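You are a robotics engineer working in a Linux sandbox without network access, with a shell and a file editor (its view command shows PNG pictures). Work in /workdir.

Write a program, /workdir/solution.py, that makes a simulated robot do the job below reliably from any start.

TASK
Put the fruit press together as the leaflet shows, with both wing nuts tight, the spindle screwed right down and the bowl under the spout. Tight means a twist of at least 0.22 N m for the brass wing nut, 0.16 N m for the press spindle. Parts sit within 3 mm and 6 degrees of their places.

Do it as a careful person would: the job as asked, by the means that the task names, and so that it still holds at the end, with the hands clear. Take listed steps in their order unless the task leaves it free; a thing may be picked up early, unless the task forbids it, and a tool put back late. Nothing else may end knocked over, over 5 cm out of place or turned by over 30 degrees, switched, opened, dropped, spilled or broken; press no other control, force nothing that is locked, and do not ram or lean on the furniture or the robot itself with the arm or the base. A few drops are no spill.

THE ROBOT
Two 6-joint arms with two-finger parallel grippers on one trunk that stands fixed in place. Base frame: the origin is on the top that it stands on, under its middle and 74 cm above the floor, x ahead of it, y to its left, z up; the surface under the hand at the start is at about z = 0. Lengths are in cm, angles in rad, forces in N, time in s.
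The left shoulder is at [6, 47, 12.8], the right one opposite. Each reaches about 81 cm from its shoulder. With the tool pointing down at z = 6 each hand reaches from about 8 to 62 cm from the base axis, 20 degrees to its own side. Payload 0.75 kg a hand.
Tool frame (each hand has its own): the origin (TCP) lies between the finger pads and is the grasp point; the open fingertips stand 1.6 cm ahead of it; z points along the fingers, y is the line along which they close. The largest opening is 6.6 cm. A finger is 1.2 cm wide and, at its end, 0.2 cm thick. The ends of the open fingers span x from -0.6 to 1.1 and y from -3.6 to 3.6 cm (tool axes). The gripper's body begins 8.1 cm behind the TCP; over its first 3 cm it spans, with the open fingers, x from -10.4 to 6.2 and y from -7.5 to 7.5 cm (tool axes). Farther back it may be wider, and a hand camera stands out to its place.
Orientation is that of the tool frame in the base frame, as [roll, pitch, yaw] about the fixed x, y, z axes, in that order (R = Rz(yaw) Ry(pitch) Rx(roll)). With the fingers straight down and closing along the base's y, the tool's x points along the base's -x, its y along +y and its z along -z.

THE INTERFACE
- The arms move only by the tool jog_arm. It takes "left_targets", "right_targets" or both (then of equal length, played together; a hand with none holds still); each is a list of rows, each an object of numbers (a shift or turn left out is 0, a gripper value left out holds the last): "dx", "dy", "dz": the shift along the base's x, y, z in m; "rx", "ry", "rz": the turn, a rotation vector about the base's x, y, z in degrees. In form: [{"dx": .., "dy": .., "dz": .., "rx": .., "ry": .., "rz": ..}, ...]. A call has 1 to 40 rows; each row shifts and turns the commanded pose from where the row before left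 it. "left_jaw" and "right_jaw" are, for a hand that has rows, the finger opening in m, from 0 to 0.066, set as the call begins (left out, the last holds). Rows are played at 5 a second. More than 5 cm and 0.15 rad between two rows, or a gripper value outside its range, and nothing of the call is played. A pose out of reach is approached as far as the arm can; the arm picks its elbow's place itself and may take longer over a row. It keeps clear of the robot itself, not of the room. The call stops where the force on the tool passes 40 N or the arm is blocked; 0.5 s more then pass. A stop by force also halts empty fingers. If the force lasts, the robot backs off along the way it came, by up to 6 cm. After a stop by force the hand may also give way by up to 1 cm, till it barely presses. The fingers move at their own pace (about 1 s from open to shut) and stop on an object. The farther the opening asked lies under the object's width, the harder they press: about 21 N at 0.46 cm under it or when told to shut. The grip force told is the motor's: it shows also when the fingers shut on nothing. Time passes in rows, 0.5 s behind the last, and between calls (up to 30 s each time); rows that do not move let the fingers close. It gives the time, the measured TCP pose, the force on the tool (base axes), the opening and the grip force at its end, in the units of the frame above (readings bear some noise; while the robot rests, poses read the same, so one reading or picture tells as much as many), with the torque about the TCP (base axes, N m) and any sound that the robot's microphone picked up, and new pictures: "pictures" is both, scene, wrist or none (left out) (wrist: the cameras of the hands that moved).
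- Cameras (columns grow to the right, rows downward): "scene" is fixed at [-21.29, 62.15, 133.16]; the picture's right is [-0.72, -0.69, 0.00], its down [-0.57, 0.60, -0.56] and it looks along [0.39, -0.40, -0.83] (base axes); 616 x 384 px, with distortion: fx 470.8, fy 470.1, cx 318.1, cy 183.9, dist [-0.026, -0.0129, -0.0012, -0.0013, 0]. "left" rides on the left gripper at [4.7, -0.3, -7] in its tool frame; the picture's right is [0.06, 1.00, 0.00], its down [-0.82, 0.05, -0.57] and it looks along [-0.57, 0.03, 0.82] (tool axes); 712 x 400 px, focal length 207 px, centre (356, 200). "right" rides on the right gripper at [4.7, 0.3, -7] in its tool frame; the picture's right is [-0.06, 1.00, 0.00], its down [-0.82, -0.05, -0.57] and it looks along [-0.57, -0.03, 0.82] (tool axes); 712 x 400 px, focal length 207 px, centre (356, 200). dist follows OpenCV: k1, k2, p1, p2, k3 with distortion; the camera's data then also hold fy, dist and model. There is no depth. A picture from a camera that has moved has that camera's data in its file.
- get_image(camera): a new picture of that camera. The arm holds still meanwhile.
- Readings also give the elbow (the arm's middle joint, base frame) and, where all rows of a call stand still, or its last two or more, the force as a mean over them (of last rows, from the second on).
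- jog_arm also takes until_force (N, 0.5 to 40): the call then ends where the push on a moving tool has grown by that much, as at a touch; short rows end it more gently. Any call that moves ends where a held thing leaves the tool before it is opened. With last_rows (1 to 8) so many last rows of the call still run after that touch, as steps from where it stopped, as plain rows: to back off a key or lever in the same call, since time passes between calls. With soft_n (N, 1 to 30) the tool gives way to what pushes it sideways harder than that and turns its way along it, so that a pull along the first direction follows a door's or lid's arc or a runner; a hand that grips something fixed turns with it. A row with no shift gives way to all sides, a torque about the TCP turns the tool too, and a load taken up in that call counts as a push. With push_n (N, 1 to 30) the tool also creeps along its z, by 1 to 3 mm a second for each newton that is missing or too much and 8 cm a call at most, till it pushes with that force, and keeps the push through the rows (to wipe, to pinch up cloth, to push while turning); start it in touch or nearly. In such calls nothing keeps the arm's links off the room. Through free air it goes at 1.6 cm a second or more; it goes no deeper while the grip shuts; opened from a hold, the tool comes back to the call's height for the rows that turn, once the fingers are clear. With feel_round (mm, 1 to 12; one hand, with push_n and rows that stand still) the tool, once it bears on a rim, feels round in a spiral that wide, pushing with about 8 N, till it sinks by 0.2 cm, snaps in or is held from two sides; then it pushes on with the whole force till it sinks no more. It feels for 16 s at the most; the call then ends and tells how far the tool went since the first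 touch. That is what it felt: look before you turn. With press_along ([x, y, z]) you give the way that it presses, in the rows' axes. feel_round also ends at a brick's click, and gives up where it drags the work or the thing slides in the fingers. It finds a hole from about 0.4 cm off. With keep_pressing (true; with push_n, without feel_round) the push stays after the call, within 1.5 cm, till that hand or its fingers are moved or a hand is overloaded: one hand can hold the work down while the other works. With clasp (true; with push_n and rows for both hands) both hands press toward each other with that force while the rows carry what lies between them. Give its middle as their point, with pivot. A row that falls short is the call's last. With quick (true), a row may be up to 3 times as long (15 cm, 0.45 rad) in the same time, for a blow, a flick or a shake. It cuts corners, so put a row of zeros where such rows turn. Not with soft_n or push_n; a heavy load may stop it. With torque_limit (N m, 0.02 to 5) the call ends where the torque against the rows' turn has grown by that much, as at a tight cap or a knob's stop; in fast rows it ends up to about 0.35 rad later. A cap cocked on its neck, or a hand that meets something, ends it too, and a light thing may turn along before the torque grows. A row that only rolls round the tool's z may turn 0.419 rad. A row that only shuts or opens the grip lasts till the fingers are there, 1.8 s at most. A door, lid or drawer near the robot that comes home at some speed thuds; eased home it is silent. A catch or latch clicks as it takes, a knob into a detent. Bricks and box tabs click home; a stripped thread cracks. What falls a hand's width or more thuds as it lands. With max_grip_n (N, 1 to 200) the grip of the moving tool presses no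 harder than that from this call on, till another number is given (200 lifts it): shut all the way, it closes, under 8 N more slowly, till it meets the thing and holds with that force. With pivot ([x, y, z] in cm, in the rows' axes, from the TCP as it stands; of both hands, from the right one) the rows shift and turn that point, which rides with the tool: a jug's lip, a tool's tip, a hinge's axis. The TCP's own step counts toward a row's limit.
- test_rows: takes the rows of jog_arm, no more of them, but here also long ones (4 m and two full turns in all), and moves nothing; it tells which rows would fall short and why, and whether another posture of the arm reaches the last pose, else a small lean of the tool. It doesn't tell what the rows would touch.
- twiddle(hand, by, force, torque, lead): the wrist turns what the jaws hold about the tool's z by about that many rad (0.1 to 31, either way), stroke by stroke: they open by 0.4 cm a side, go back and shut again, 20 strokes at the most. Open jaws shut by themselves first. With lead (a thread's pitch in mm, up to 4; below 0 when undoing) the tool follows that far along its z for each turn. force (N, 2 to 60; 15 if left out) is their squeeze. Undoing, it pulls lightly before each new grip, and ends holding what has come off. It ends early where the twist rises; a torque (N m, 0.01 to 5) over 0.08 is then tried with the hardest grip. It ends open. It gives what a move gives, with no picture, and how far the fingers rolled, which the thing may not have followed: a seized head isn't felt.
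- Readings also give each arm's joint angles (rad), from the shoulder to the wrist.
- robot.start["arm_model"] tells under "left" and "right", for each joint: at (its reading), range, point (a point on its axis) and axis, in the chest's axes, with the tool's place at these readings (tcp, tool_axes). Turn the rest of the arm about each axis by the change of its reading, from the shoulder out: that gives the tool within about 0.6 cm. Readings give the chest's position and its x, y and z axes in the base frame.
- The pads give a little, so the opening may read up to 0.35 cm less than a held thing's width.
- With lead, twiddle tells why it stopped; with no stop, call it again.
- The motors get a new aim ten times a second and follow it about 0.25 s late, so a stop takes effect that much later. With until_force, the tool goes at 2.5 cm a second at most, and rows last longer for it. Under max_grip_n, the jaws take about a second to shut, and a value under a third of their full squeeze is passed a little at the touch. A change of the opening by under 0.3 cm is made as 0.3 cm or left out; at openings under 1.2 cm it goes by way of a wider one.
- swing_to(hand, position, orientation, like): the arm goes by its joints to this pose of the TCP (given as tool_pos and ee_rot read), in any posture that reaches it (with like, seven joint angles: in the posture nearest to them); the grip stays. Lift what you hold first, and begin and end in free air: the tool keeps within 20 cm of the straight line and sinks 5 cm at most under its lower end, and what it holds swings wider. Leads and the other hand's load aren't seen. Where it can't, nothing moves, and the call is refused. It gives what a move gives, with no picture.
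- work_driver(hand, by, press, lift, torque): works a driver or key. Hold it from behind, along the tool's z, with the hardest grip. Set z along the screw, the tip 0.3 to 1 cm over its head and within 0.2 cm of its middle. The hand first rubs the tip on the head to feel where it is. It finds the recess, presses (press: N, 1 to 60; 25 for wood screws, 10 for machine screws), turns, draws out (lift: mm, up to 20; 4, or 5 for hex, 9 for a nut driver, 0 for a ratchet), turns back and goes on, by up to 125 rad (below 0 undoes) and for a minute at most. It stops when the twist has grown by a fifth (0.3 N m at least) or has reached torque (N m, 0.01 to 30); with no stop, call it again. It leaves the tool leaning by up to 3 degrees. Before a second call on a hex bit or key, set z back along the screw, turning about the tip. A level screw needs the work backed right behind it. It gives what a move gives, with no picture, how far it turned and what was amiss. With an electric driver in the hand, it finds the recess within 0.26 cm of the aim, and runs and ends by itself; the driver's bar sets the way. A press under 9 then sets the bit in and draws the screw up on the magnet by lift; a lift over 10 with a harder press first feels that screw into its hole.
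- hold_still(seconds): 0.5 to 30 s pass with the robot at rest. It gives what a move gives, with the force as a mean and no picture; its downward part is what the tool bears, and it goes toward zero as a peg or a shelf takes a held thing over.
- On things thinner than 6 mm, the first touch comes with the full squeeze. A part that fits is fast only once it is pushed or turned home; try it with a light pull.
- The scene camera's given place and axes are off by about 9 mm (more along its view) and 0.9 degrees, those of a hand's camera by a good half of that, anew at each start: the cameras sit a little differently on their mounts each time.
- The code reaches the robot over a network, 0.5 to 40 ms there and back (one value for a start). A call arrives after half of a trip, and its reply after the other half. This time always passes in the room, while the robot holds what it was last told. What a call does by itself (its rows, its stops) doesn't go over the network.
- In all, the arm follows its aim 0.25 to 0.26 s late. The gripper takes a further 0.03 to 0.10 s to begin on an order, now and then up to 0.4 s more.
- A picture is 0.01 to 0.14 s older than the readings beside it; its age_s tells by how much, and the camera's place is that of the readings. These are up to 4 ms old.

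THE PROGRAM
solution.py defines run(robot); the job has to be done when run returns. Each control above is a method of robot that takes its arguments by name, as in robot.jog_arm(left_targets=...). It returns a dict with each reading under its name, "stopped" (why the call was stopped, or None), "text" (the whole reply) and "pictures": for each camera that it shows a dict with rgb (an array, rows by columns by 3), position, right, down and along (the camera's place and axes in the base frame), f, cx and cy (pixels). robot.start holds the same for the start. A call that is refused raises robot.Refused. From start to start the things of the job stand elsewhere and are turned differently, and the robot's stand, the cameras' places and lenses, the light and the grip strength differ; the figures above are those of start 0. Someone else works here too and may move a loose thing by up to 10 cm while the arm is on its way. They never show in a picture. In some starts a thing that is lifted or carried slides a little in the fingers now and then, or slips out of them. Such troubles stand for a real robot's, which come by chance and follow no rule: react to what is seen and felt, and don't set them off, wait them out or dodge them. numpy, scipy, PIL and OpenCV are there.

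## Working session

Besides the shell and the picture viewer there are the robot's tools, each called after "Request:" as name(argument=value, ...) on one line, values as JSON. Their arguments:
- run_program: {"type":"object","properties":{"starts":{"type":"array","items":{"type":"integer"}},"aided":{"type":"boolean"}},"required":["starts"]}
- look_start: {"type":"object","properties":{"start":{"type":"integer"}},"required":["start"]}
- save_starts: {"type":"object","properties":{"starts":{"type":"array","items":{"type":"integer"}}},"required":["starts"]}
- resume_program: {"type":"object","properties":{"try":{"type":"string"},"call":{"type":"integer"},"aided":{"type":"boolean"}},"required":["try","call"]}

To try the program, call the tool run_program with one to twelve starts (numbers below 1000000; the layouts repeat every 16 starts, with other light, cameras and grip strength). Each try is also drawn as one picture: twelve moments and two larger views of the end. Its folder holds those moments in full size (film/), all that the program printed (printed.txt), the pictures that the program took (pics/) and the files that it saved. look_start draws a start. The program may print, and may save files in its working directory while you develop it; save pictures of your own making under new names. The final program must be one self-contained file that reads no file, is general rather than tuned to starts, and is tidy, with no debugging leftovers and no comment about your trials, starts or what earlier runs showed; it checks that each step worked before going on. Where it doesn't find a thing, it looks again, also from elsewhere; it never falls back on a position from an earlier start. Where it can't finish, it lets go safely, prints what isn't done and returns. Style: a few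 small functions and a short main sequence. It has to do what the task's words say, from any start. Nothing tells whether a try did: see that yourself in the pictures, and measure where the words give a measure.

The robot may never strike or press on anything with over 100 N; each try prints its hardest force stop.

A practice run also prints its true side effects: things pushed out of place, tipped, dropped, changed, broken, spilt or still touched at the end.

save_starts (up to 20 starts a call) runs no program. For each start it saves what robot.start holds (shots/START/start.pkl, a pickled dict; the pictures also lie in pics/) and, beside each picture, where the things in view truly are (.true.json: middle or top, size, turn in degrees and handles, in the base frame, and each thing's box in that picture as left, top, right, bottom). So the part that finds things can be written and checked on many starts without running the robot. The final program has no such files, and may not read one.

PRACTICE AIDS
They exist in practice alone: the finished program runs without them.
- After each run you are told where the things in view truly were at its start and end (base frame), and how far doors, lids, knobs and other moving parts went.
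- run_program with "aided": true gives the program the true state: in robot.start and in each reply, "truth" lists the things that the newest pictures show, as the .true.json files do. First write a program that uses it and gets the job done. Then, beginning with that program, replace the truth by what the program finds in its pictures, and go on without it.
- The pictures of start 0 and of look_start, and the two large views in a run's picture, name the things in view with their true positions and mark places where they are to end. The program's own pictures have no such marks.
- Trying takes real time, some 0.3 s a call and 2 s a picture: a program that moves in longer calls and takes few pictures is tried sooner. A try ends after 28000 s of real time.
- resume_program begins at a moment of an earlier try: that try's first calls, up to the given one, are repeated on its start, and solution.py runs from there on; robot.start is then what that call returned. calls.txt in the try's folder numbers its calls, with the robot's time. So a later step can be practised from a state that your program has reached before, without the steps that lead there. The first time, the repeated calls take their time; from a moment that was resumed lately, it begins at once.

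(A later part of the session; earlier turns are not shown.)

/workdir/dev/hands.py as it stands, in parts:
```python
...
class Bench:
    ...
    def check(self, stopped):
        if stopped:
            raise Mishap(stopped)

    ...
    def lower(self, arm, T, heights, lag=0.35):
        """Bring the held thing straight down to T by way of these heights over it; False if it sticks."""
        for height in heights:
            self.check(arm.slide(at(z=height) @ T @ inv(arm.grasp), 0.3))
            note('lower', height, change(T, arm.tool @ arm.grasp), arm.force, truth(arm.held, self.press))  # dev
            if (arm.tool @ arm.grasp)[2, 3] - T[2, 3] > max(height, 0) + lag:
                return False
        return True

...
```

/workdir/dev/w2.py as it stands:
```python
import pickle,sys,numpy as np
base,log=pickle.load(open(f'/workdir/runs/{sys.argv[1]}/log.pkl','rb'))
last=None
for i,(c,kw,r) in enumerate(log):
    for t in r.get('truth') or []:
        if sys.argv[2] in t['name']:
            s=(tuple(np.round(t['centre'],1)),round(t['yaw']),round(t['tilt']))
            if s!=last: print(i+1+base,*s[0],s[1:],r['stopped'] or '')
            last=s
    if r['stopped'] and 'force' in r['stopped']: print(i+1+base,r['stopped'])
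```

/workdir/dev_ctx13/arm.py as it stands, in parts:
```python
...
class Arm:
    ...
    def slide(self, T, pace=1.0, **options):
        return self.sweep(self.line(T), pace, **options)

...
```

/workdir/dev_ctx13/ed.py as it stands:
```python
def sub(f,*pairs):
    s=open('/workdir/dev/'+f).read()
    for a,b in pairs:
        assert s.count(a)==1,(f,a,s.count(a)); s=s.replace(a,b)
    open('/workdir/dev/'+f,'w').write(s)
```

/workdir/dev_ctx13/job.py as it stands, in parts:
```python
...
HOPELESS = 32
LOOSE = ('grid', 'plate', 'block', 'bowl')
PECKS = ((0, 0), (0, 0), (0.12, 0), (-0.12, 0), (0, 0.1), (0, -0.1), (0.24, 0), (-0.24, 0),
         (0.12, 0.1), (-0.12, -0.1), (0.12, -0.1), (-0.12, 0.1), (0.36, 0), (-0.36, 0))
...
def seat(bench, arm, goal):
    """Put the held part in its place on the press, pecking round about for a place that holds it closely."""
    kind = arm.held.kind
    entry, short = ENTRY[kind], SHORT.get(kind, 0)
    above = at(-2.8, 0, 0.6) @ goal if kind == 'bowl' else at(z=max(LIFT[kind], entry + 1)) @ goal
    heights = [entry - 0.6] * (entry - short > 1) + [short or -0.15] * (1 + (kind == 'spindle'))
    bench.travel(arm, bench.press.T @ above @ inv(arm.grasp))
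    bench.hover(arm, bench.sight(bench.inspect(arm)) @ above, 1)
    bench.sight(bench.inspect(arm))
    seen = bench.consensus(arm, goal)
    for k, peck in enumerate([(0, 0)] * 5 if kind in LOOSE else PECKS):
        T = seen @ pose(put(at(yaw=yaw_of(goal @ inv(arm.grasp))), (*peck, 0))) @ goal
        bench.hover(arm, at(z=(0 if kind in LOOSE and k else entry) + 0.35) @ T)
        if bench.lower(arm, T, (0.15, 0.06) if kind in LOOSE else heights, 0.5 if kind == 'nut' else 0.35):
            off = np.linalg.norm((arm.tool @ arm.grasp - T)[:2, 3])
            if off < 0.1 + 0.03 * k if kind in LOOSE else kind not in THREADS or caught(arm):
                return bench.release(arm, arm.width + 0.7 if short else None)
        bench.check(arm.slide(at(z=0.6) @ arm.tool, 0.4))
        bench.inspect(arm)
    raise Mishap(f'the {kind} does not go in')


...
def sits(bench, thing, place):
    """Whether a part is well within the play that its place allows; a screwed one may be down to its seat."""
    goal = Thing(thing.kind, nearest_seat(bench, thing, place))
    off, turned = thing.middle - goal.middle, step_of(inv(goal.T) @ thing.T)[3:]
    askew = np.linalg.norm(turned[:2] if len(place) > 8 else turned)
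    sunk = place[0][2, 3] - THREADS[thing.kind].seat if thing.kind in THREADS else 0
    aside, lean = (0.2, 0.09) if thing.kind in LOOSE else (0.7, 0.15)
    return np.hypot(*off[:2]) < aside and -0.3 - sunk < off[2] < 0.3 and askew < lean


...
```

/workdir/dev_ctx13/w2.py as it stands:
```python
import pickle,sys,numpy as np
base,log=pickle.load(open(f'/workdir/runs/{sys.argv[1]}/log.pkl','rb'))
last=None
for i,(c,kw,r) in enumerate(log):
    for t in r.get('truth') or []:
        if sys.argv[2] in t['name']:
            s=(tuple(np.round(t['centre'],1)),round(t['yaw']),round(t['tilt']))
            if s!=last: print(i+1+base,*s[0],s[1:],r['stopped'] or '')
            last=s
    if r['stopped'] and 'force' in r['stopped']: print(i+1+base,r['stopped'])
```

```bash
cd /workdir/dev; python - <<'E'
from ed import sub
sub('hands.py',("""        for height in heights:
            self.check(arm.slide(at(z=height) @ T @ inv(arm.grasp), 0.3))
""","""        for height in heights:
            if (arm.tool @ arm.grasp - T)[2, 3] > height + 0.12:
                self.check(arm.slide(at(z=height) @ T @ inv(arm.grasp), 0.3))
"""),("""            if (arm.tool @ arm.grasp)[2, 3] - T[2, 3] > max(height, 0) + lag:
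""","""            if (arm.tool @ arm.grasp - T)[2, 3] > max(height, 0) + lag:
"""))
sub('job.py',("""LOOSE = ('grid', 'plate', 'block', 'bowl')
""","""LOOSE = dict(grid=0.15, plate=0.2, block=0.2, bowl=0.2)  # how far off they may lie, as nothing holds them
"""),("""(0.2, 0.09) if thing.kind in LOOSE""","""(LOOSE[thing.kind], 0.09) if thing.kind in LOOSE"""),
("""(0.15, 0.06) if kind in LOOSE""","""(0.15, 0.1) if kind in LOOSE"""))
E
echo "from exp_full import run" > exp.py; python -c "import exp"; cat rep.py | head -50; cat fin.py
```

```text
"""compact report of runs: rep.py 025 [starts]"""
import os,sys,glob,re
for d in sorted(glob.glob(f'/workdir/runs/{sys.argv[1]}_*'),key=lambda d:int(d.split('start')[1])):
    if sys.argv[2:] and d.split('start')[1] not in sys.argv[2:]: continue
    L=open(d+'/notes.txt').read().split('\n'); out=[]; ev=[]; pecks=0; strokes=0; cur=''
    for l in L:
        m=re.match(r'\[(\d+)\] (\S+) ?(.*)',l)
        if not m: continue
        i,k,r=m.groups()
        if k=='PLAN':
            w=r.split(); cur=w[0]; pecks=0; out.append('%s%s%s%s'%(cur[:2] if not out or cur[:2]!=last else '',w[2][0].upper() if w[-1]=='True' else w[2][0],w[5],'w'*(w[3]=='4.4'))); last=cur[:2]
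        if k=='hover': pecks+=1
        if k=='measure' and pecks: 
            if pecks>2+(cur=='beam')*0: out[-1]+='(%d)'%(pecks-1 if cur!='beam' else pecks//2)
            pecks=0
        if k=='turned': strokes+=1
        if k=='KEPT' and r.endswith('t'): out.append('s%d'%strokes); strokes=0
        if 'for practice' in r or 'thud' in r: continue
        if k in('MISHAP','RELOCATE','DONE','DROP','SHOVE','REFIT','CENTRE') or k=='SLID' and max(abs(float(x)) for x in re.findall(r'-?[0-9.]+',r.split(']')[1]))>6 or k=='!!' and 'torque grew' not in r and 'held thing left' not in r: ev.append('   %s %s %s %s'%(i,cur,k,re.sub(r'\s+',' ',r.replace('; the commanded pose is now the measured one',''))[:130]))
    print(d.split('/')[-1],' '.join(out)); print('\n'.join(ev[:int(os.environ.get('N',16))]))
"""last true offsets (mm, deg) of the loose parts on the press: fin.py RUN..."""
import sys,pickle,glob,numpy as np,re
for run in sys.argv[1:]:
  for d in sorted(glob.glob(f'/workdir/runs/{run}_*')):
    base,log=pickle.load(open(d+'/log.pkl','rb')); n,b=None,None
    sys.path.insert(0,'/workdir/dev'); import job
    p=pickle.load(open(d+'/surveyed.pkl','rb'))[1].press.T[:2,3]; c0=np.array([31+5*round((p[0]-31)/5),5*round(p[1]/5)])
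    out={}
    for c,kw,r in log:
        for t in r.get('truth') or []:
            for k,z,x,per in (('grid',7,0,90),('plate',9,0,0),('block',12.5,0,90),('bowl',2.8,-12.78,0)):
                o=(np.array(t['centre'][:2])-c0-[x,0])*10
                if k in t['name'] and t['centre'][2]>z and np.hypot(*o)<8 and t['centre'][2]<z+.95:
                    out.setdefault(k,[]).append('%.0f,%.0f'%tuple(o)+(' %d°'%((t['yaw']+45)%90-45) if per else ''))
    print(d[-11:],' | '.join(f'{k} {v[min(2,len(v)-1)]} > {v[-1]}' for k,v in out.items()))
```

Request:
run_program(starts=[128,129,130,131,132,133,134,135,136,137,138,139], aided=true)

```text
start 128: the program ran to its end; ended at 2709 s after 1347 calls; force stops 0; side effects: none; picture: runs/054_start128/film.png
truly, at the start (base frame, cm): press stave middle [31.3, 21.2, 4.6], turned -63.0 degrees; press stave middle [33.2, 17.6, 4.6], turned -63.0 degrees; press stave middle [35.0, 14.1, 4.6], turned -63.0 degrees; press stave middle [36.9, 10.5, 4.6], turned -63.0 degrees; press stave middle [37.2, 24.2, 4.6], turned -63.0 degrees; press stave middle [39.0, 20.7, 4.6], turned -63.0 degrees; press stave middle [40.9, 17.1, 4.6], turned -63.0 degrees; press stave middle [42.7, 13.6, 4.6], turned -63.0 degrees; press hoop middle [64.4, 37.8, 0.9], turned 166.0 degrees; drain grid middle [21.8, 38.9, 0.8], turned -126.0 degrees; pressing plate middle [40.3, -36.2, 1.9], turned -7.0 degrees; packing block middle [29.8, -67.9, 1.2], turned -42.0 degrees; cross beam middle [51.4, -39.0, 1.1], turned -88.0 degrees; cider bowl middle [24.7, -40.1, 1.7], turned -91.0 degrees; brass wing nut middle [24.0, -54.7, 1.1], turned -91.0 degrees; brass wing nut middle [32.0, -55.8, 1.1], turned 142.0 degrees
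truly, at the end (base frame, cm): press stave middle [34.6, -7.4, 10.4], turned -23.0 degrees; press stave middle [47.2, -12.6, 10.4], turned 157.0 degrees; press stave middle [38.4, -16.2, 10.4], turned 67.0 degrees; press stave middle [47.3, -7.4, 10.4], turned 23.0 degrees; press stave middle [38.4, -3.7, 10.4], turned -68.0 degrees; press stave middle [34.7, -12.6, 10.4], turned -157.0 degrees; press stave middle [43.6, -16.3, 10.4], turned 112.0 degrees; press stave middle [43.6, -3.7, 10.4], turned -113.0 degrees; press hoop middle [41.0, -10.1, 13.9], turned 157.0 degrees; drain grid middle [40.9, -10.0, 7.2], turned -90.0 degrees; pressing plate middle [41.0, -10.0, 9.9], turned -8.0 degrees; packing block middle [40.9, -10.0, 13.0], turned 0.0 degrees; cross beam middle [41.0, -10.0, 17.6], turned -90.0 degrees; cider bowl middle [28.2, -10.0, 3.1], turned -76.0 degrees; brass wing nut middle [41.0, -21.8, 18.9], turned -88.0 degrees; brass wing nut middle [41.0, 1.8, 19.0], turned -133.0 degrees
done

start 129: the program ran to its end; ended at 2424 s after 1223 calls; force stops 0; side effects: none; picture: runs/054_start129/film.png
truly, at the start (base frame, cm): press stave middle [42.4, 32.4, 4.6], turned -105.0 degrees; press stave middle [41.3, 28.5, 4.6], turned -105.0 degrees; press stave middle [40.3, 24.7, 4.6], turned -105.0 degrees; press stave middle [39.3, 20.8, 4.6], turned -105.0 degrees; press stave middle [48.7, 30.7, 4.6], turned -105.0 degrees; press stave middle [47.7, 26.9, 4.6], turned -105.0 degrees; press stave middle [46.7, 23.0, 4.6], turned -105.0 degrees; press stave middle [45.7, 19.1, 4.6], turned -105.0 degrees; press hoop middle [47.1, 50.9, 0.9], turned -51.0 degrees; drain grid middle [18.1, 26.7, 0.8], turned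 -98.0 degrees; pressing plate middle [32.1, -23.4, 1.9], turned -95.0 degrees; packing block middle [18.3, -36.0, 1.2], turned 93.0 degrees; cross beam middle [46.8, -31.1, 1.1], turned -88.0 degrees; cider bowl middle [12.2, -13.3, 1.7], turned 104.0 degrees; brass wing nut middle [24.4, -41.3, 1.1], turned 131.0 degrees; brass wing nut middle [30.7, -56.7, 1.1], turned 124.0 degrees
truly, at the end (base frame, cm): press stave middle [33.4, 6.2, 10.4], turned -68.0 degrees; press stave middle [29.7, -2.6, 10.4], turned -157.0 degrees; press stave middle [38.6, 6.3, 10.4], turned -113.0 degrees; press stave middle [38.6, -6.3, 10.4], turned -68.0 degrees; press stave middle [33.4, -6.3, 10.4], turned -113.0 degrees; press stave middle [29.7, 2.6, 10.4], turned 157.0 degrees; press stave middle [42.4, 2.6, 10.4], turned -157.0 degrees; press stave middle [42.3, -2.5, 10.4], turned -23.0 degrees; press hoop middle [36.1, 0.0, 13.9], turned -22.0 degrees; drain grid middle [36.0, -0.1, 7.2], turned -90.0 degrees; pressing plate middle [36.0, -0.2, 9.9], turned -63.0 degrees; packing block middle [35.9, -0.1, 13.0], turned -90.0 degrees; cross beam middle [36.0, 0.1, 17.6], turned 90.0 degrees; cider bowl middle [23.3, 0.0, 3.1], turned -156.0 degrees; brass wing nut middle [36.0, 11.8, 18.9], turned 26.0 degrees; brass wing nut middle [36.0, -11.8, 18.9], turned 114.0 degrees
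done

start 130: the program ran to its end; ended at 2174 s after 1096 calls; force stops 0; side effects: none; picture: runs/054_start130/film.png
truly, at the start (base frame, cm): press stave middle [36.8, 38.8, 4.6], turned -110.0 degrees; press stave middle [35.4, 35.1, 4.6], turned -110.0 degrees; press stave middle [34.1, 31.3, 4.6], turned -110.0 degrees; press stave middle [32.7, 27.5, 4.6], turned -110.0 degrees; press stave middle [43.0, 36.6, 4.6], turned -110.0 degrees; press stave middle [41.7, 32.8, 4.6], turned -110.0 degrees; press stave middle [40.3, 29.1, 4.6], turned -110.0 degrees; press stave middle [38.9, 25.3, 4.6], turned -110.0 degrees; press hoop middle [51.0, 56.9, 0.9], turned 123.0 degrees; drain grid middle [19.1, 28.5, 0.8], turned 27.0 degrees; pressing plate middle [58.0, 6.1, 1.9], turned -151.0 degrees; packing block middle [9.5, -30.6, 1.2], turned 104.0 degrees; cross beam middle [46.8, -29.1, 1.1], turned -94.0 degrees; cider bowl middle [28.6, -22.6, 1.7], turned 17.0 degrees; brass wing nut middle [16.7, -34.9, 1.1], turned -137.0 degrees; brass wing nut middle [30.5, -49.2, 1.1], turned -40.0 degrees
truly, at the end (base frame, cm): press stave middle [38.6, 11.2, 10.4], turned -112.0 degrees; press stave middle [42.2, 7.6, 10.4], turned -158.0 degrees; press stave middle [38.6, -1.1, 10.4], turned -68.0 degrees; press stave middle [42.3, 2.4, 10.4], turned 157.0 degrees; press stave middle [33.4, 11.3, 10.4], turned -67.0 degrees; press stave middle [29.7, 7.7, 10.4], turned 158.0 degrees; press stave middle [33.4, -1.2, 10.4], turned -112.0 degrees; press stave middle [29.7, 2.4, 10.4], turned -157.0 degrees; press hoop middle [36.1, 5.0, 13.9], turned 113.0 degrees; drain grid middle [36.0, 5.0, 7.2], turned -90.0 degrees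; pressing plate middle [35.9, 4.9, 9.9], turned -122.0 degrees; packing block middle [36.1, 5.0, 13.0], turned 0.0 degrees; cross beam middle [36.0, 5.0, 17.6], turned -90.0 degrees; cider bowl middle [23.2, 5.0, 3.1], turned 15.0 degrees; brass wing nut middle [36.0, 16.8, 18.9], turned -163.0 degrees; brass wing nut middle [36.0, -6.8, 18.9], turned 9.0 degrees
done

start 131: the program ran to its end; ended at 2325 s after 1182 calls; force stops 0; side effects: none; picture: runs/054_start131/film.png
truly, at the start (base frame, cm): press stave middle [42.9, 42.6, 4.6], turned -99.0 degrees; press stave middle [42.3, 38.6, 4.6], turned -99.0 degrees; press stave middle [41.7, 34.7, 4.6], turned -99.0 degrees; press stave middle [41.0, 30.7, 4.6], turned -99.0 degrees; press stave middle [49.5, 41.5, 4.6], turned -99.0 degrees; press stave middle [48.8, 37.5, 4.6], turned -99.0 degrees; press stave middle [48.2, 33.6, 4.6], turned -99.0 degrees; press stave middle [47.5, 29.7, 4.6], turned -99.0 degrees; press hoop middle [58.6, 59.9, 0.9], turned 134.0 degrees; drain grid middle [22.7, 41.4, 0.8], turned 126.0 degrees; pressing plate middle [39.8, -13.4, 1.9], turned 19.0 degrees; packing block middle [21.5, -20.4, 1.2], turned 4.0 degrees; cross beam middle [51.7, -25.7, 1.1], turned -90.0 degrees; cider bowl middle [23.4, -11.4, 1.7], turned -138.0 degrees; brass wing nut middle [31.6, -32.4, 1.1], turned -25.0 degrees; brass wing nut middle [18.7, -34.2, 1.1], turned 20.0 degrees
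truly, at the end (base frame, cm): press stave middle [34.7, 12.6, 10.4], turned 157.0 degrees; press stave middle [47.3, 12.6, 10.4], turned -157.0 degrees; press stave middle [43.6, 3.8, 10.4], turned -67.0 degrees; press stave middle [47.3, 7.4, 10.4], turned 158.0 degrees; press stave middle [43.6, 16.3, 10.4], turned -112.0 degrees; press stave middle [38.4, 16.3, 10.4], turned -67.0 degrees; press stave middle [38.4, 3.8, 10.4], turned -113.0 degrees; press stave middle [34.7, 7.4, 10.4], turned 23.0 degrees; press hoop middle [41.0, 10.1, 13.9], turned 158.0 degrees; drain grid middle [41.0, 10.2, 7.2], turned -90.0 degrees; pressing plate middle [41.0, 10.1, 9.9], turned 18.0 degrees; packing block middle [41.0, 10.0, 13.0], turned 89.0 degrees; cross beam middle [41.0, 10.1, 17.6], turned -90.0 degrees; cider bowl middle [28.4, 10.0, 3.1], turned -101.0 degrees; brass wing nut middle [41.0, -1.8, 18.9], turned 25.0 degrees; brass wing nut middle [41.0, 21.8, 18.9], turned 17.0 degrees
done

start 132: the program ran to its end; ended at 2306 s after 1160 calls; force stops 0; side effects: none; picture: runs/054_start132/film.png
truly, at the start (base frame, cm): press stave middle [45.9, 31.1, 4.6], turned -83.0 degrees; press stave middle [46.4, 27.1, 4.6], turned -83.0 degrees; press stave middle [46.9, 23.2, 4.6], turned -83.0 degrees; press stave middle [47.3, 19.2, 4.6], turned -83.0 degrees; press stave middle [52.5, 31.9, 4.6], turned -83.0 degrees; press stave middle [52.9, 27.9, 4.6], turned -83.0 degrees; press stave middle [53.4, 23.9, 4.6], turned -83.0 degrees; press stave middle [53.9, 20.0, 4.6], turned -83.0 degrees; press hoop middle [51.1, 47.8, 0.9], turned -171.0 degrees; drain grid middle [30.2, 25.6, 0.8], turned -137.0 degrees; pressing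 plate middle [35.8, -27.1, 1.9], turned 166.0 degrees; packing block middle [16.7, -13.3, 1.2], turned 50.0 degrees; cross beam middle [50.8, -33.4, 1.1], turned -94.0 degrees; cider bowl middle [19.8, -29.4, 1.7], turned 9.0 degrees; brass wing nut middle [29.6, -39.6, 1.1], turned -76.0 degrees; brass wing nut middle [34.2, -41.4, 1.1], turned 91.0 degrees
truly, at the end (base frame, cm): press stave middle [34.7, 2.6, 10.4], turned 158.0 degrees; press stave middle [38.4, 6.3, 10.4], turned -67.0 degrees; press stave middle [38.4, -6.3, 10.4], turned -112.0 degrees; press stave middle [47.3, -2.6, 10.4], turned 157.0 degrees; press stave middle [43.6, -6.3, 10.4], turned -67.0 degrees; press stave middle [34.7, -2.7, 10.4], turned -158.0 degrees; press stave middle [47.3, 2.6, 10.4], turned -158.0 degrees; press stave middle [43.6, 6.3, 10.4], turned -113.0 degrees; press hoop middle [41.0, 0.0, 13.9], turned -23.0 degrees; drain grid middle [41.0, 0.0, 7.2], turned 90.0 degrees; pressing plate middle [40.9, -0.1, 9.9], turned 163.0 degrees; packing block middle [41.1, 0.0, 13.0], turned 0.0 degrees; cross beam middle [41.0, 0.1, 17.6], turned -90.0 degrees; cider bowl middle [28.3, -0.1, 3.1], turned 15.0 degrees; brass wing nut middle [41.0, -11.8, 19.0], turned -21.0 degrees; brass wing nut middle [41.0, 11.8, 18.9], turned 63.0 degrees
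done

start 133: the program ran to its end; ended at 2718 s after 1384 calls; force stops 0; side effects: none; picture: runs/054_start133/film.png
truly, at the start (base frame, cm): press stave middle [36.2, 33.6, 4.6], turned -74.0 degrees; press stave middle [37.3, 29.7, 4.6], turned -74.0 degrees; press stave middle [38.4, 25.9, 4.6], turned -74.0 degrees; press stave middle [39.5, 22.0, 4.6], turned -74.0 degrees; press stave middle [42.5, 35.4, 4.6], turned -74.0 degrees; press stave middle [43.6, 31.5, 4.6], turned -74.0 degrees; press stave middle [44.7, 27.7, 4.6], turned -74.0 degrees; press stave middle [45.8, 23.9, 4.6], turned -74.0 degrees; press hoop middle [63.0, 48.1, 0.9], turned 108.0 degrees; drain grid middle [37.9, 51.2, 0.8], turned 55.0 degrees; pressing plate middle [36.0, -28.5, 1.9], turned -137.0 degrees; packing block middle [16.4, -17.6, 1.2], turned -66.0 degrees; cross beam middle [49.6, -36.7, 1.1], turned 81.0 degrees; cider bowl middle [7.5, -21.4, 1.7], turned 150.0 degrees; brass wing nut middle [20.8, -32.1, 1.1], turned -69.0 degrees; brass wing nut middle [24.2, -54.0, 1.1], turned 11.0 degrees
truly, at the end (base frame, cm): press stave middle [38.4, -6.3, 10.4], turned -113.0 degrees; press stave middle [34.7, 2.5, 10.4], turned 157.0 degrees; press stave middle [38.4, 6.3, 10.4], turned -67.0 degrees; press stave middle [47.3, 2.6, 10.4], turned -157.0 degrees; press stave middle [43.6, -6.3, 10.4], turned -68.0 degrees; press stave middle [34.7, -2.6, 10.4], turned -158.0 degrees; press stave middle [47.3, -2.6, 10.4], turned 158.0 degrees; press stave middle [43.7, 6.2, 10.4], turned -112.0 degrees; press hoop middle [41.0, 0.0, 13.9], turned 23.0 degrees; drain grid middle [41.0, 0.0, 7.2], turned -90.0 degrees; pressing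 plate middle [41.0, -0.1, 9.9], turned -141.0 degrees; packing block middle [41.0, 0.0, 13.0], turned -90.0 degrees; cross beam middle [41.1, 0.1, 17.6], turned 90.0 degrees; cider bowl middle [28.3, 0.0, 3.1], turned 1.0 degrees; brass wing nut middle [41.0, -11.8, 18.9], turned 160.0 degrees; brass wing nut middle [41.0, 11.8, 18.9], turned 58.0 degrees
done

start 134: the program ran to its end; ended at 2222 s after 1116 calls; force stops 0; side effects: none; picture: runs/054_start134/film.png
truly, at the start (base frame, cm): press stave middle [42.3, 43.7, 4.6], turned -95.0 degrees; press stave middle [41.9, 39.7, 4.6], turned -95.0 degrees; press stave middle [41.5, 35.7, 4.6], turned -95.0 degrees; press stave middle [41.2, 31.7, 4.6], turned -95.0 degrees; press stave middle [48.8, 43.1, 4.6], turned -95.0 degrees; press stave middle [48.5, 39.1, 4.6], turned -95.0 degrees; press stave middle [48.1, 35.1, 4.6], turned -95.0 degrees; press stave middle [47.8, 31.2, 4.6], turned -95.0 degrees; press hoop middle [32.9, 60.2, 0.9], turned -87.0 degrees; drain grid middle [23.8, 42.9, 0.8], turned -28.0 degrees; pressing plate middle [40.9, -13.0, 1.9], turned -176.0 degrees; packing block middle [25.3, -23.6, 1.2], turned 125.0 degrees; cross beam middle [51.0, -22.0, 1.1], turned -90.0 degrees; cider bowl middle [22.8, -6.1, 1.7], turned 46.0 degrees; brass wing nut middle [28.3, -16.0, 1.1], turned 19.0 degrees; brass wing nut middle [25.3, -34.4, 1.1], turned 40.0 degrees
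truly, at the end (base frame, cm): press stave middle [34.7, 12.6, 10.4], turned 158.0 degrees; press stave middle [38.4, 16.2, 10.4], turned -67.0 degrees; press stave middle [47.3, 7.5, 10.4], turned 158.0 degrees; press stave middle [43.6, 3.7, 10.4], turned -67.0 degrees; press stave middle [43.5, 16.2, 10.4], turned -112.0 degrees; press stave middle [38.4, 3.7, 10.4], turned -112.0 degrees; press stave middle [34.7, 7.4, 10.4], turned -157.0 degrees; press hoop middle [41.1, 10.1, 13.9], turned -67.0 degrees; drain grid middle [40.9, 10.1, 7.2], turned -90.0 degrees; pressing plate middle [41.0, 10.0, 9.9], turned 125.0 degrees; packing block middle [41.0, 10.0, 13.0], turned 180.0 degrees; cross beam middle [41.0, 10.1, 17.6], turned -90.0 degrees; cider bowl middle [28.3, 10.0, 3.1], turned 179.0 degrees; brass wing nut middle [41.0, -1.8, 19.0], turned 26.0 degrees; brass wing nut middle [41.0, 21.8, 18.9], turned 15.0 degrees; press spindle middle [41.0, 10.1, 17.9], turned -121.0 degrees
done

start 135: the program ran to its end; ended at 2309 s after 1145 calls; force stops 0; side effects: none; picture: runs/054_start135/film.png
truly, at the start (base frame, cm): press stave middle [40.6, 46.7, 4.6], turned -96.0 degrees; press stave middle [40.2, 42.7, 4.6], turned -96.0 degrees; press stave middle [39.8, 38.8, 4.6], turned -96.0 degrees; press stave middle [39.3, 34.8, 4.6], turned -96.0 degrees; press stave middle [47.2, 46.0, 4.6], turned -96.0 degrees; press stave middle [46.8, 42.0, 4.6], turned -96.0 degrees; press stave middle [46.3, 38.1, 4.6], turned -96.0 degrees; press stave middle [45.9, 34.1, 4.6], turned -96.0 degrees; press hoop middle [14.2, 26.0, 0.9], turned 179.0 degrees; drain grid middle [21.5, 54.9, 0.8], turned -42.0 degrees;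 pressing plate middle [42.3, -16.1, 1.9], turned -95.0 degrees; packing block middle [24.6, -50.1, 1.2], turned -135.0 degrees; cross beam middle [51.8, -23.1, 1.1], turned -90.0 degrees; cider bowl middle [30.0, -16.8, 1.7], turned -110.0 degrees; brass wing nut middle [42.0, -26.7, 1.1], turned 76.0 degrees; brass wing nut middle [27.9, -37.8, 1.1], turned 128.0 degrees
truly, at the end (base frame, cm): press stave middle [34.6, 7.4, 10.4], turned -158.0 degrees; press stave middle [47.2, 12.6, 10.4], turned -157.0 degrees; press stave middle [38.4, 3.8, 10.4], turned -112.0 degrees; press stave middle [38.3, 16.3, 10.4], turned -67.0 degrees; press stave middle [34.7, 12.7, 10.4], turned 157.0 degrees; press stave middle [43.6, 16.3, 10.4], turned -112.0 degrees; press stave middle [43.6, 3.8, 10.4], turned 113.0 degrees; press stave middle [47.2, 7.4, 10.4], turned 157.0 degrees; press hoop middle [40.9, 10.0, 13.9], turned -157.0 degrees; drain grid middle [41.0, 10.2, 7.2], turned 90.0 degrees; pressing plate middle [41.1, 10.0, 9.9], turned -94.0 degrees; packing block middle [41.0, 10.0, 13.0], turned 180.0 degrees; cross beam middle [41.0, 10.1, 17.6], turned -90.0 degrees; cider bowl middle [28.3, 10.0, 3.1], turned -104.0 degrees; brass wing nut middle [41.0, 21.8, 18.9], turned 15.0 degrees; brass wing nut middle [41.0, -1.8, 19.0], turned -152.0 degrees
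done

start 136: the program ran to its end; ended at 2059 s after 851 calls; force stops 0; side effects: none; picture: runs/054_start136/film.png
truly, at the start (base frame, cm): press stave middle [37.8, 20.8, 4.6], turned -87.0 degrees; press stave middle [38.0, 16.9, 4.6], turned -87.0 degrees; press stave middle [38.2, 12.9, 4.6], turned -87.0 degrees; press stave middle [38.4, 8.9, 4.6], turned -87.0 degrees; press stave middle [44.4, 21.2, 4.6], turned -87.0 degrees; press stave middle [44.6, 17.2, 4.6], turned -87.0 degrees; press stave middle [44.8, 13.2, 4.6], turned -87.0 degrees; press stave middle [45.0, 9.2, 4.6], turned -87.0 degrees; press hoop middle [55.1, 36.4, 0.9], turned -22.0 degrees; drain grid middle [19.3, 26.4, 0.8], turned -139.0 degrees; pressing plate middle [16.7, -27.7, 1.9], turned 45.0 degrees; packing block middle [32.2, -69.8, 1.2], turned 92.0 degrees; cross beam middle [50.7, -39.5, 1.1], turned -85.0 degrees; cider bowl middle [28.6, -44.0, 1.7], turned 179.0 degrees; brass wing nut middle [34.7, -53.7, 1.1], turned -133.0 degrees; brass wing nut middle [51.9, -67.4, 1.1], turned 87.0 degrees
truly, at the end (base frame, cm): press stave middle [54.1, -44.5, 1.5], turned 5.0 degrees; press stave middle [34.7, -7.5, 10.4], turned 157.0 degrees; press stave middle [38.4, -3.7, 10.4], turned 112.0 degrees; press stave middle [47.2, -7.4, 10.4], turned 22.0 degrees; press stave middle [34.7, -12.7, 10.4], turned -158.0 degrees; press stave middle [47.5, -12.7, 10.4], turned 157.0 degrees; press stave middle [43.6, -16.3, 10.4], turned 112.0 degrees; press stave middle [43.6, -3.7, 10.4], turned -112.0 degrees; press hoop middle [55.1, 36.4, 0.9], turned -22.0 degrees; drain grid middle [41.0, -10.0, 7.2], turned -90.0 degrees;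 pressing plate middle [41.0, -10.1, 9.9], turned 48.0 degrees; packing block middle [45.5, -12.0, 11.5], turned 62.0 degrees; cross beam middle [50.7, -39.5, 1.1], turned -85.0 degrees; cider bowl middle [28.6, -44.0, 1.7], turned 179.0 degrees; brass wing nut middle [34.7, -53.7, 1.1], turned -133.0 degrees; brass wing nut middle [51.9, -67.4, 1.1], turned 87.0 degrees
FAIL 852 stave Mishap('the stave is lost')

start 137: the program ran to its end; ended at 2385 s after 1222 calls; force stops 0; side effects: none; picture: runs/054_start137/film.png
truly, at the start (base frame, cm): press stave middle [37.8, 31.2, 4.6], turned -88.0 degrees; press stave middle [37.9, 27.2, 4.6], turned -88.0 degrees; press stave middle [38.0, 23.2, 4.6], turned -88.0 degrees; press stave middle [38.1, 19.2, 4.6], turned -88.0 degrees; press stave middle [44.4, 31.4, 4.6], turned -88.0 degrees; press stave middle [44.5, 27.4, 4.6], turned -88.0 degrees; press stave middle [44.6, 23.4, 4.6], turned -88.0 degrees; press stave middle [44.7, 19.4, 4.6], turned -88.0 degrees; press hoop middle [56.1, 48.7, 0.9], turned 38.0 degrees; drain grid middle [18.7, 35.1, 0.8], turned -127.0 degrees; pressing plate middle [39.5, -24.7, 1.9], turned -68.0 degrees; packing block middle [19.6, -33.2, 1.2], turned -90.0 degrees; cross beam middle [51.7, -31.7, 1.1], turned -94.0 degrees; cider bowl middle [22.2, -19.9, 1.7], turned -90.0 degrees; brass wing nut middle [43.4, -36.4, 1.1], turned 100.0 degrees; brass wing nut middle [35.3, -56.0, 1.1], turned -49.0 degrees
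truly, at the end (base frame, cm): press stave middle [43.6, 6.3, 10.4], turned -112.0 degrees; press stave middle [38.4, 6.3, 10.4], turned -67.0 degrees; press stave middle [34.7, -2.6, 10.4], turned -158.0 degrees; press stave middle [38.4, -6.3, 10.4], turned -112.0 degrees; press stave middle [43.6, -6.3, 10.4], turned -68.0 degrees; press stave middle [47.3, 2.6, 10.4], turned -158.0 degrees; press stave middle [34.7, 2.6, 10.4], turned 158.0 degrees; press stave middle [47.3, -2.6, 10.4], turned -23.0 degrees; press hoop middle [40.9, 0.0, 13.9], turned -158.0 degrees; drain grid middle [40.9, 0.0, 7.2], turned 90.0 degrees; pressing plate middle [41.0, 0.0, 9.9], turned -65.0 degrees; packing block middle [41.0, -0.1, 13.0], turned -180.0 degrees; cross beam middle [41.0, 0.0, 17.6], turned -90.0 degrees; cider bowl middle [28.3, 0.1, 3.1], turned -87.0 degrees; brass wing nut middle [41.0, -11.8, 19.0], turned 160.0 degrees; brass wing nut middle [41.0, 11.8, 18.9], turned -139.0 degrees
done

start 138: the program ran to its end; ended at 2352 s after 1175 calls; force stops 0; side effects: none; picture: runs/054_start138/film.png
truly, at the start (base frame, cm): press stave middle [33.7, 25.9, 4.6], turned -57.0 degrees; press stave middle [35.8, 22.6, 4.6], turned -57.0 degrees; press stave middle [38.0, 19.2, 4.6], turned -57.0 degrees; press stave middle [40.1, 15.8, 4.6], turned -57.0 degrees; press stave middle [39.2, 29.5, 4.6], turned -57.0 degrees; press stave middle [41.4, 26.1, 4.6], turned -57.0 degrees; press stave middle [43.5, 22.8, 4.6], turned -57.0 degrees; press stave middle [45.7, 19.4, 4.6], turned -57.0 degrees; press hoop middle [7.5, 20.1, 0.9], turned -9.0 degrees; drain grid middle [31.6, 50.0, 0.8], turned 37.0 degrees; pressing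 plate middle [29.1, -29.5, 1.9], turned -107.0 degrees; packing block middle [28.2, -62.2, 1.2], turned -178.0 degrees; cross beam middle [46.8, -35.7, 1.1], turned -92.0 degrees; cider bowl middle [8.0, -29.0, 1.7], turned 0.0 degrees; brass wing nut middle [19.4, -33.7, 1.1], turned 90.0 degrees; press spindle middle [29.9, -52.4, 3.6], turned -55.0 degrees
truly, at the end (base frame, cm): press stave middle [42.3, -2.5, 10.4], turned -158.0 degrees; press stave middle [33.3, 1.3, 10.4], turned -67.0 degrees; press stave middle [33.4, -11.3, 10.4], turned 68.0 degrees; press stave middle [42.3, -7.6, 10.4], turned -22.0 degrees; press stave middle [38.6, -11.3, 10.4], turned -67.0 degrees; press stave middle [29.9, -2.5, 10.4], turned 157.0 degrees; press stave middle [29.8, -7.6, 10.4], turned -157.0 degrees; press stave middle [38.6, 1.2, 10.4], turned -112.0 degrees; press hoop middle [36.1, -4.9, 13.9], turned -22.0 degrees; drain grid middle [36.0, -4.9, 7.2], turned -90.0 degrees; pressing plate middle [36.0, -5.1, 9.9], turned -110.0 degrees; packing block middle [36.0, -5.0, 13.0], turned 180.0 degrees; cross beam middle [36.1, -4.9, 17.6], turned -90.0 degrees; cider bowl middle [23.3, -5.1, 3.1], turned 152.0 degrees; brass wing nut middle [36.0, -16.8, 18.9], turned -24.0 degrees; brass wing nut middle [36.0, 6.8, 18.9], turned -139.0 degrees
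done

start 139: the program ran to its end; ended at 2693 s after 1393 calls; force stops 0; side effects: none; picture: runs/054_start139/film.png
truly, at the start (base frame, cm): press stave middle [33.3, 35.3, 4.6], turned -87.0 degrees; press stave middle [33.5, 31.3, 4.6], turned -87.0 degrees; press stave middle [33.7, 27.3, 4.6], turned -87.0 degrees; press stave middle [33.9, 23.3, 4.6], turned -87.0 degrees; press stave middle [39.8, 35.6, 4.6], turned -87.0 degrees; press stave middle [40.0, 31.6, 4.6], turned -87.0 degrees; press stave middle [40.2, 27.6, 4.6], turned -87.0 degrees; press stave middle [40.4, 23.6, 4.6], turned -87.0 degrees; press hoop middle [42.8, 53.8, 0.9], turned -172.0 degrees; drain grid middle [8.7, 21.8, 0.8], turned -171.0 degrees; pressing plate middle [33.0, -16.1, 1.9], turned -144.0 degrees; packing block middle [39.7, -32.3, 1.2], turned -95.0 degrees; cross beam middle [46.0, -25.8, 1.1], turned -89.0 degrees; cider bowl middle [13.9, -20.7, 1.7], turned -84.0 degrees; brass wing nut middle [21.6, -28.1, 1.1], turned -15.0 degrees; brass wing nut middle [17.5, -37.5, 1.1], turned -131.0 degrees
truly, at the end (base frame, cm): 
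done
```

```bash
cd /workdir
N=7 python dev/rep.py 054 | cut -c1-175 | grep -v "^$" | head -70
```

```text
054_start128 grl16 R8(2) plR8 blR8(3) stl8 R16w(2) R32(2) l8 R0 L32(3) l8 R8 l8 R8 l8 R8(3) l8 R0(2) hol8 R8 beR8 R8(4) nuR24 s16 R8 s14 spR26 R30 R38 s13 boR16
   336 stave SLID [0.49 0.69 0.69 0.62] [-0.2 -0. 6.2 -0.7 -1. -0.4] hang -4.4 t1
   612 beam MISHAP stopped in row 8 (right hand): the held thing left the tool T [ 51.2 -39. 1.1] y-88 t0 f0.0
   618 beam RELOCATE beam [ 50.76 -38.24 1.11] t0 T [ 51.2 -39. 1.1] y-88 t0 f0.0
   1108 spindle MISHAP the spindle is not where it was T [ 41. -70.4 1.1] y112 t90 f-0.5
   1112 spindle RELOCATE spindle [ 41.11 -70.05 1.16] t91 T [ 41. -70.4 1.1] y112 t90 f-0.5
   1124 spindle MISHAP stopped in row 6 (right hand): the held thing left the tool T [ 37.3 -72.6 1.1] y110 t90 f-0.5
   1130 spindle RELOCATE spindle [ 37.45 -72.52 1.18] t92 T [ 37.3 -72.6 1.1] y110 t90 f-0.5
054_start129 grL8(3) plR8(2) L8 blR32(2) stL32w L16 l0 R0 L0 l1 L0 L8 L24(4) L8 L8 hoL8 beR8 nuR8 s14 R40(2) s14 spR11 s12 boL24(4)
   93 plate MISHAP not in place
   103 plate REFIT plate 1 0.69 0.77 [ 0. 0. 0.4 -0.9 -0.2 -0.1] T [35.8 -0.1 9.9] y-65 t0 f8.0
   103 plate RELOCATE plate [36.19 0.43 9.94] t0 T [35.8 -0.1 9.9] y-65 t0 f8.0
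   291 stave SLID [0.34 0.38 0.38 0.31 0.27 0.35 0.26 0.28 0.38 0.3 0.18 0.25 0.31] [-7.2 0.1 16.8 -2.2 5.9 0.9] hang -3.6 t1
   306 stave MISHAP not in place
   315 stave REFIT stave 1 0.28 -0.74 [ 0.5 2.6 0.1 3.6 -2.1 6.4] T [42.4 2.6 10.4] y-157 t0 f6.4
   315 stave REFIT stave 5 0.35 -0.06 [ 10.1 188.1 -51.6 -5.8 -9.8 16. ] T [42.4 2.6 10.4] y-157 t0 f6.4
054_start130 grL8(2) plL24 blR24(3) stL16w L24(2) L16 L0(2) L8 L8 L8 L0 hoL8 ber8 L24 nuR8 s14 r8 L8(2) s14 spR5 s12 boR24(3)
   380 hoop CENTRE [ 0.26 -0.24] None left [-0.92 0.38] 0.01
054_start131 grL16(2) plR40 blL32(2) stL16w L24 L0(3) L8(3) L8(7) L8(2) L8(3) L8 hoL8 ber8 L8 nuR24 s15 r0 L8 s14 spR27(4) s12 boL24
054_start132 grL16 L16 plR16(2) blR24(2) stL32w(2) L16 l8 R24(4) L24 L16 L8 L32 L8 hoL8 beR32(2) nuR8 s14 r8 L8(2) s14 spR29 s14 boR24(2)
   22 grid MISHAP the grid is not where it was T [33.7 21.6 0.8] y-146 t0 f0.0
   26 grid RELOCATE grid [33.64 21.86 0.78] t0 T [33.7 21.6 0.8] y-146 t0 f0.0
   427 hoop CENTRE [-0.18 -0.1 ] None right [-0.92 -0.38] 0.03
054_start133 grL16(2) plR16 R16 blR24(3) stL32w L16 L24(2) l8 R24 L16(2) L8 L8(11) L32 hoL8 R42 beR32(2) nuR8(3) s14 r8 L8 s14 spR5(10) s13 boR24
   53 plate MISHAP the plate is not where it was T [ 40.6 -31.8 1.9] y-139 t0 f0.0
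   57 plate RELOCATE plate [ 40.79 -31.77 1.9 ] t0 T [ 40.6 -31.8 1.9] y-139 t0 f0.0
   469 hoop MISHAP stopped in row 40 (left hand): the held thing left the tool T [43.1 -1.8 12.9] y22 t35 f6.0
   480 hoop REFIT hoop 1 0.12 -0.43 [ 0.9 2. -0.3 -1.4 -0.4 0.2] T [43.1 -1.8 12.9] y22 t35 f6.0
   480 hoop REFIT hoop 16 0.16 -0.48 [-2.1 2.1 -0.3 1.7 40.6 -1.5] T [43.1 -1.8 12.9] y22 t35 f6.0
   519 hoop RELOCATE hoop [43.2 -1.81 12.91] t35 T [43.1 -1.8 12.9] y22 t35 f6.0
   557 hoop CENTRE [-0.04 0.01] [0.92 0.38] left [0.92 0.38] 0.8
054_start134 grL8(2) plR40 blL48 stL16w L15w(2) L32(3) L0 L8 L8 L8 L8(2) L8 hoL8 ber8 L24(2) nuR24 s15 r8 L8 s14 spR48 s12 boL24
   123 stave MISHAP stopped in row 9 (left hand): the held thing left the tool T [48.9 42.9 4.6] y-94 t3 f0.6
   129 stave REFIT stave 5 0.67 0.58 [ -1.3 1. -29.4 0.7 -0. 0.1] T [48.9 43.1 4.6] y-94 t0 f0.6
   129 stave RELOCATE stave [48.94 43.38 4.66] t0 T [48.9 43.1 4.6] y-94 t0 f0.6
   243 stave SLID [0.47 0.64 0.64 0.59] [-0.5 -0.2 8.5 0.5 2.5 -0.2] hang -4.7 t0
054_start135 grL8(2) plR40 R40(2) blr8 L0 stL16w L24 L0 L8 L8(2) L8 L8 L8(3) hoL8 ber0 L8(2) nuR24(2) s15 r0 L8 s14 spR46(2) s12 boR24
   54 plate MISHAP the plate is not where it was T [ 43.1 -10.6 1.9] y-96 t0 f0.0
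   58 plate RELOCATE plate [43.42 -9.83 1.9 ] t0 T [ 43.1 -10.6 1.9] y-96 t0 f0.0
   73 plate SLID [0.19 0.64 0.64 0.57] [ 0.1 -0. 7.1 -0.6 0.2 -0.3] hang -2.6 t1
   142 block MISHAP not in place
   151 block REFIT block 1 0.69 0.72 [ 0.5 1.6 0.2 4.9 -1.5 0.2] T [41. 10. 13.] y180 t0 f11.8
   151 block RELOCATE block [40.96 10.77 12.99] t1 T [41. 10. 13.] y180 t0 f11.8
   218 stave SLID [0.38 0.61 0.61 0.54] [-0.1 -0.1 12.7 0.7 1.5 0.2] hang -5.0 t0
054_start136 grl8 R8(3) plR8 blR8 R8 stl8w R16w R48 l8 R0(2) l8 R8 L32(2) l8 R8 l8 R8(2) l8 R8 l20w l19w l2w l4w l2w r8w l2w
   139 block MISHAP stopped in row 5 (right hand): the held thing left the tool T [ 34.2 -67.6 1.2] y84 t0 f0.0
   145 block RELOCATE block [ 33.63 -67.62 1.21] t0 T [ 34.2 -67.6 1.2] y84 t0 f0.0
   535 stave MISHAP stopped in row 20 (right hand): the held thing left the tool T [34.7 -7.5 10.4] y157 t0 f6.4
   541 stave REFIT stave 1 0.18 -0.5 [-0.3 0.5 -0.8 -2.3 0.2 5. ] T [ 34.7 -12.7 10.4] y-158 t0 f6.4
   541 stave REFIT stave 16 0.22 -0.7 [-2.2 25.5 12.4 45. 0.3 -0.2] T [ 34.7 -12.7 10.4] y-158 t0 f6.4
   580 stave RELOCATE stave [ 53.56 -44.49 1.79] t87 T [ 54.1 -44.5 1.5] y5 t89 f0.0
   580 stave MISHAP the stave is out of reach T [ 54.1 -44.5 1.5] y5 t89 f0.0
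054_start137 grL16(3) plR16(2) blR16(3) stL32w(9) L16 l16 R24 L24 L8 L8 L16(2) L32 hoL8 L8 beR16 nuR8 s14 r8 L8 s14 spR29 s16 boR24
   461 hoop MISHAP the fingers missed the hoop T [54.5 53.7 0.9] y39 t0 f0.0
   465 hoop RELOCATE hoop [53.46 54.38 0.85] t0 T [54.5 53.7 0.9] y39 t0 f0.0
   973 spindle MISHAP not in place
   974 spindle !! '' stopped in row 7 (right hand): the arm was blocked []
   974 spindle MISHAP stopped in row 7 (right hand): the arm was blocked 
   984 spindle REFIT spindle 1 0.59 0.67 [ 12.5 -3.5 0.5 -3.4 -12.2 8.9] 
   984 spindle RELOCATE spindle [40.32 0.38 21.86] t0 
054_start138 grL16(2) R8 plR8(3) blR8 stL16(4) L24(2) L8 l0 R0 L24(6) l24 R8(2) L16(2) l0 R0 hoL16 beR8 nuR0 s14 r16 L16 s14 spR18 s13 boR24
   52 grid MISHAP not in place
   61 grid REFIT grid 1 0.58 0.81 [ 0. -0.2 0.8 0.1 -0. 0.1] T [36. -4.8 7.2] y-90 t0 f6.4
   61 grid RELOCATE grid [36.75 -5.54 7.25] t0 T [36. -4.8 7.2] y-90 t0 f6.4
054_start139 grL8(2) plR16 blR24(3) stL16w(2) L24(2) L16(2) L0 L8 L8(2) L8 L8 l12w l24w l24w L8(2) hoL8 ber0 L16 nuR8(8) s15 r8 L8(2) s14 spR10(9) s12 boR16(3)
   172 stave SLID [0.41 0.52 0.62 0.46] [-0.2 -0.4 12.4 0.9 -1.7 -0.3] hang -5.0 t4
   192 stave MISHAP not in place
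   201 stave REFIT stave 1 0.64 0.8 [-1.4 -5.1 -2.8 -1.5 -0.1 -0.9] T [42.3 2.4 10.4] y158 t0 f6.4
   201 stave RELOCATE stave [42.01 1.61 10.43] t0 T [42.3 2.4 10.4] y158 t0 f6.4
   302 stave SLID [0.43 0.62 0.61 0.57] [ 0.5 0.2 9.6 0.1 0.1 -0.1] hang -4.8 t2
```

```bash
cd /workdir; N=60 python dev/rep.py 054 136 | cut -c1-150 | tail -n +9; python dev/w2.py 054_start136 block | tail -8
```

```text
   623 stave RELOCATE stave [ 53.64 -44.54 1.69] t88 T [ 54.1 -44.5 1.5] y5 t89 f0.0
   623 stave MISHAP the stave is out of reach T [ 54.1 -44.5 1.5] y5 t89 f0.0
   646 stave RELOCATE stave [38.43 11.51 1.57] t89 T [38.4 -3.7 10.4] y112 t0 f6.4
   646 stave MISHAP the stave is out of reach T [38.4 -3.7 10.4] y112 t0 f6.4
   694 stave RELOCATE stave [41.89 21.57 1.54] t89 T [43.6 -3.7 10.4] y-112 t0 f6.4
   694 stave MISHAP the stave is out of reach T [43.6 -3.7 10.4] y-112 t0 f6.4
   717 stave RELOCATE stave [38.01 19.51 1.68] t88 T [38.4 -3.7 10.4] y112 t0 f6.4
   717 stave MISHAP the stave is out of reach T [38.4 -3.7 10.4] y112 t0 f6.4
   760 stave RELOCATE stave [39.64 -6.78 12.08] t59 T [38.4 -3.7 10.4] y112 t0 f6.4
   774 stave MISHAP the fingers missed the stave T [38.4 -3.7 10.4] y112 t0 f6.4
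   784 stave REFIT stave 1 0.3 -0.28 [ 0.6 0.1 -2.8 0.2 -4. -1.1] T [38.4 -3.7 10.4] y112 t0 f6.4
   784 stave REFIT stave 16 0.35 -0.17 [ -8.8 -4.4 1.8 -11.8 24. 5.7] T [38.4 -3.7 10.4] y112 t0 f6.4
   803 stave RELOCATE stave [38.38 11.43 1.48] t91 T [38.4 -3.7 10.4] y112 t0 f6.4
   803 stave MISHAP the stave is out of reach T [38.4 -3.7 10.4] y112 t0 f6.4
   851 stave RELOCATE stave LOST T [38.4 -3.7 10.4] y112 t0 f6.4
161 41.1 -9.8 14.1 (89, 1) 
163 41.1 -10.2 14.3 (90, 1) 
164 41.0 -10.0 14.5 (90, 0) 
166 40.9 -10.1 13.3 (89, 1) 
167 40.9 -10.0 13.4 (89, 1) 
168 41.0 -10.0 13.2 (90, 0) 
169 41.0 -10.0 13.0 (90, 0) 
771 45.5 -12.0 11.5 (62, 90) 
```

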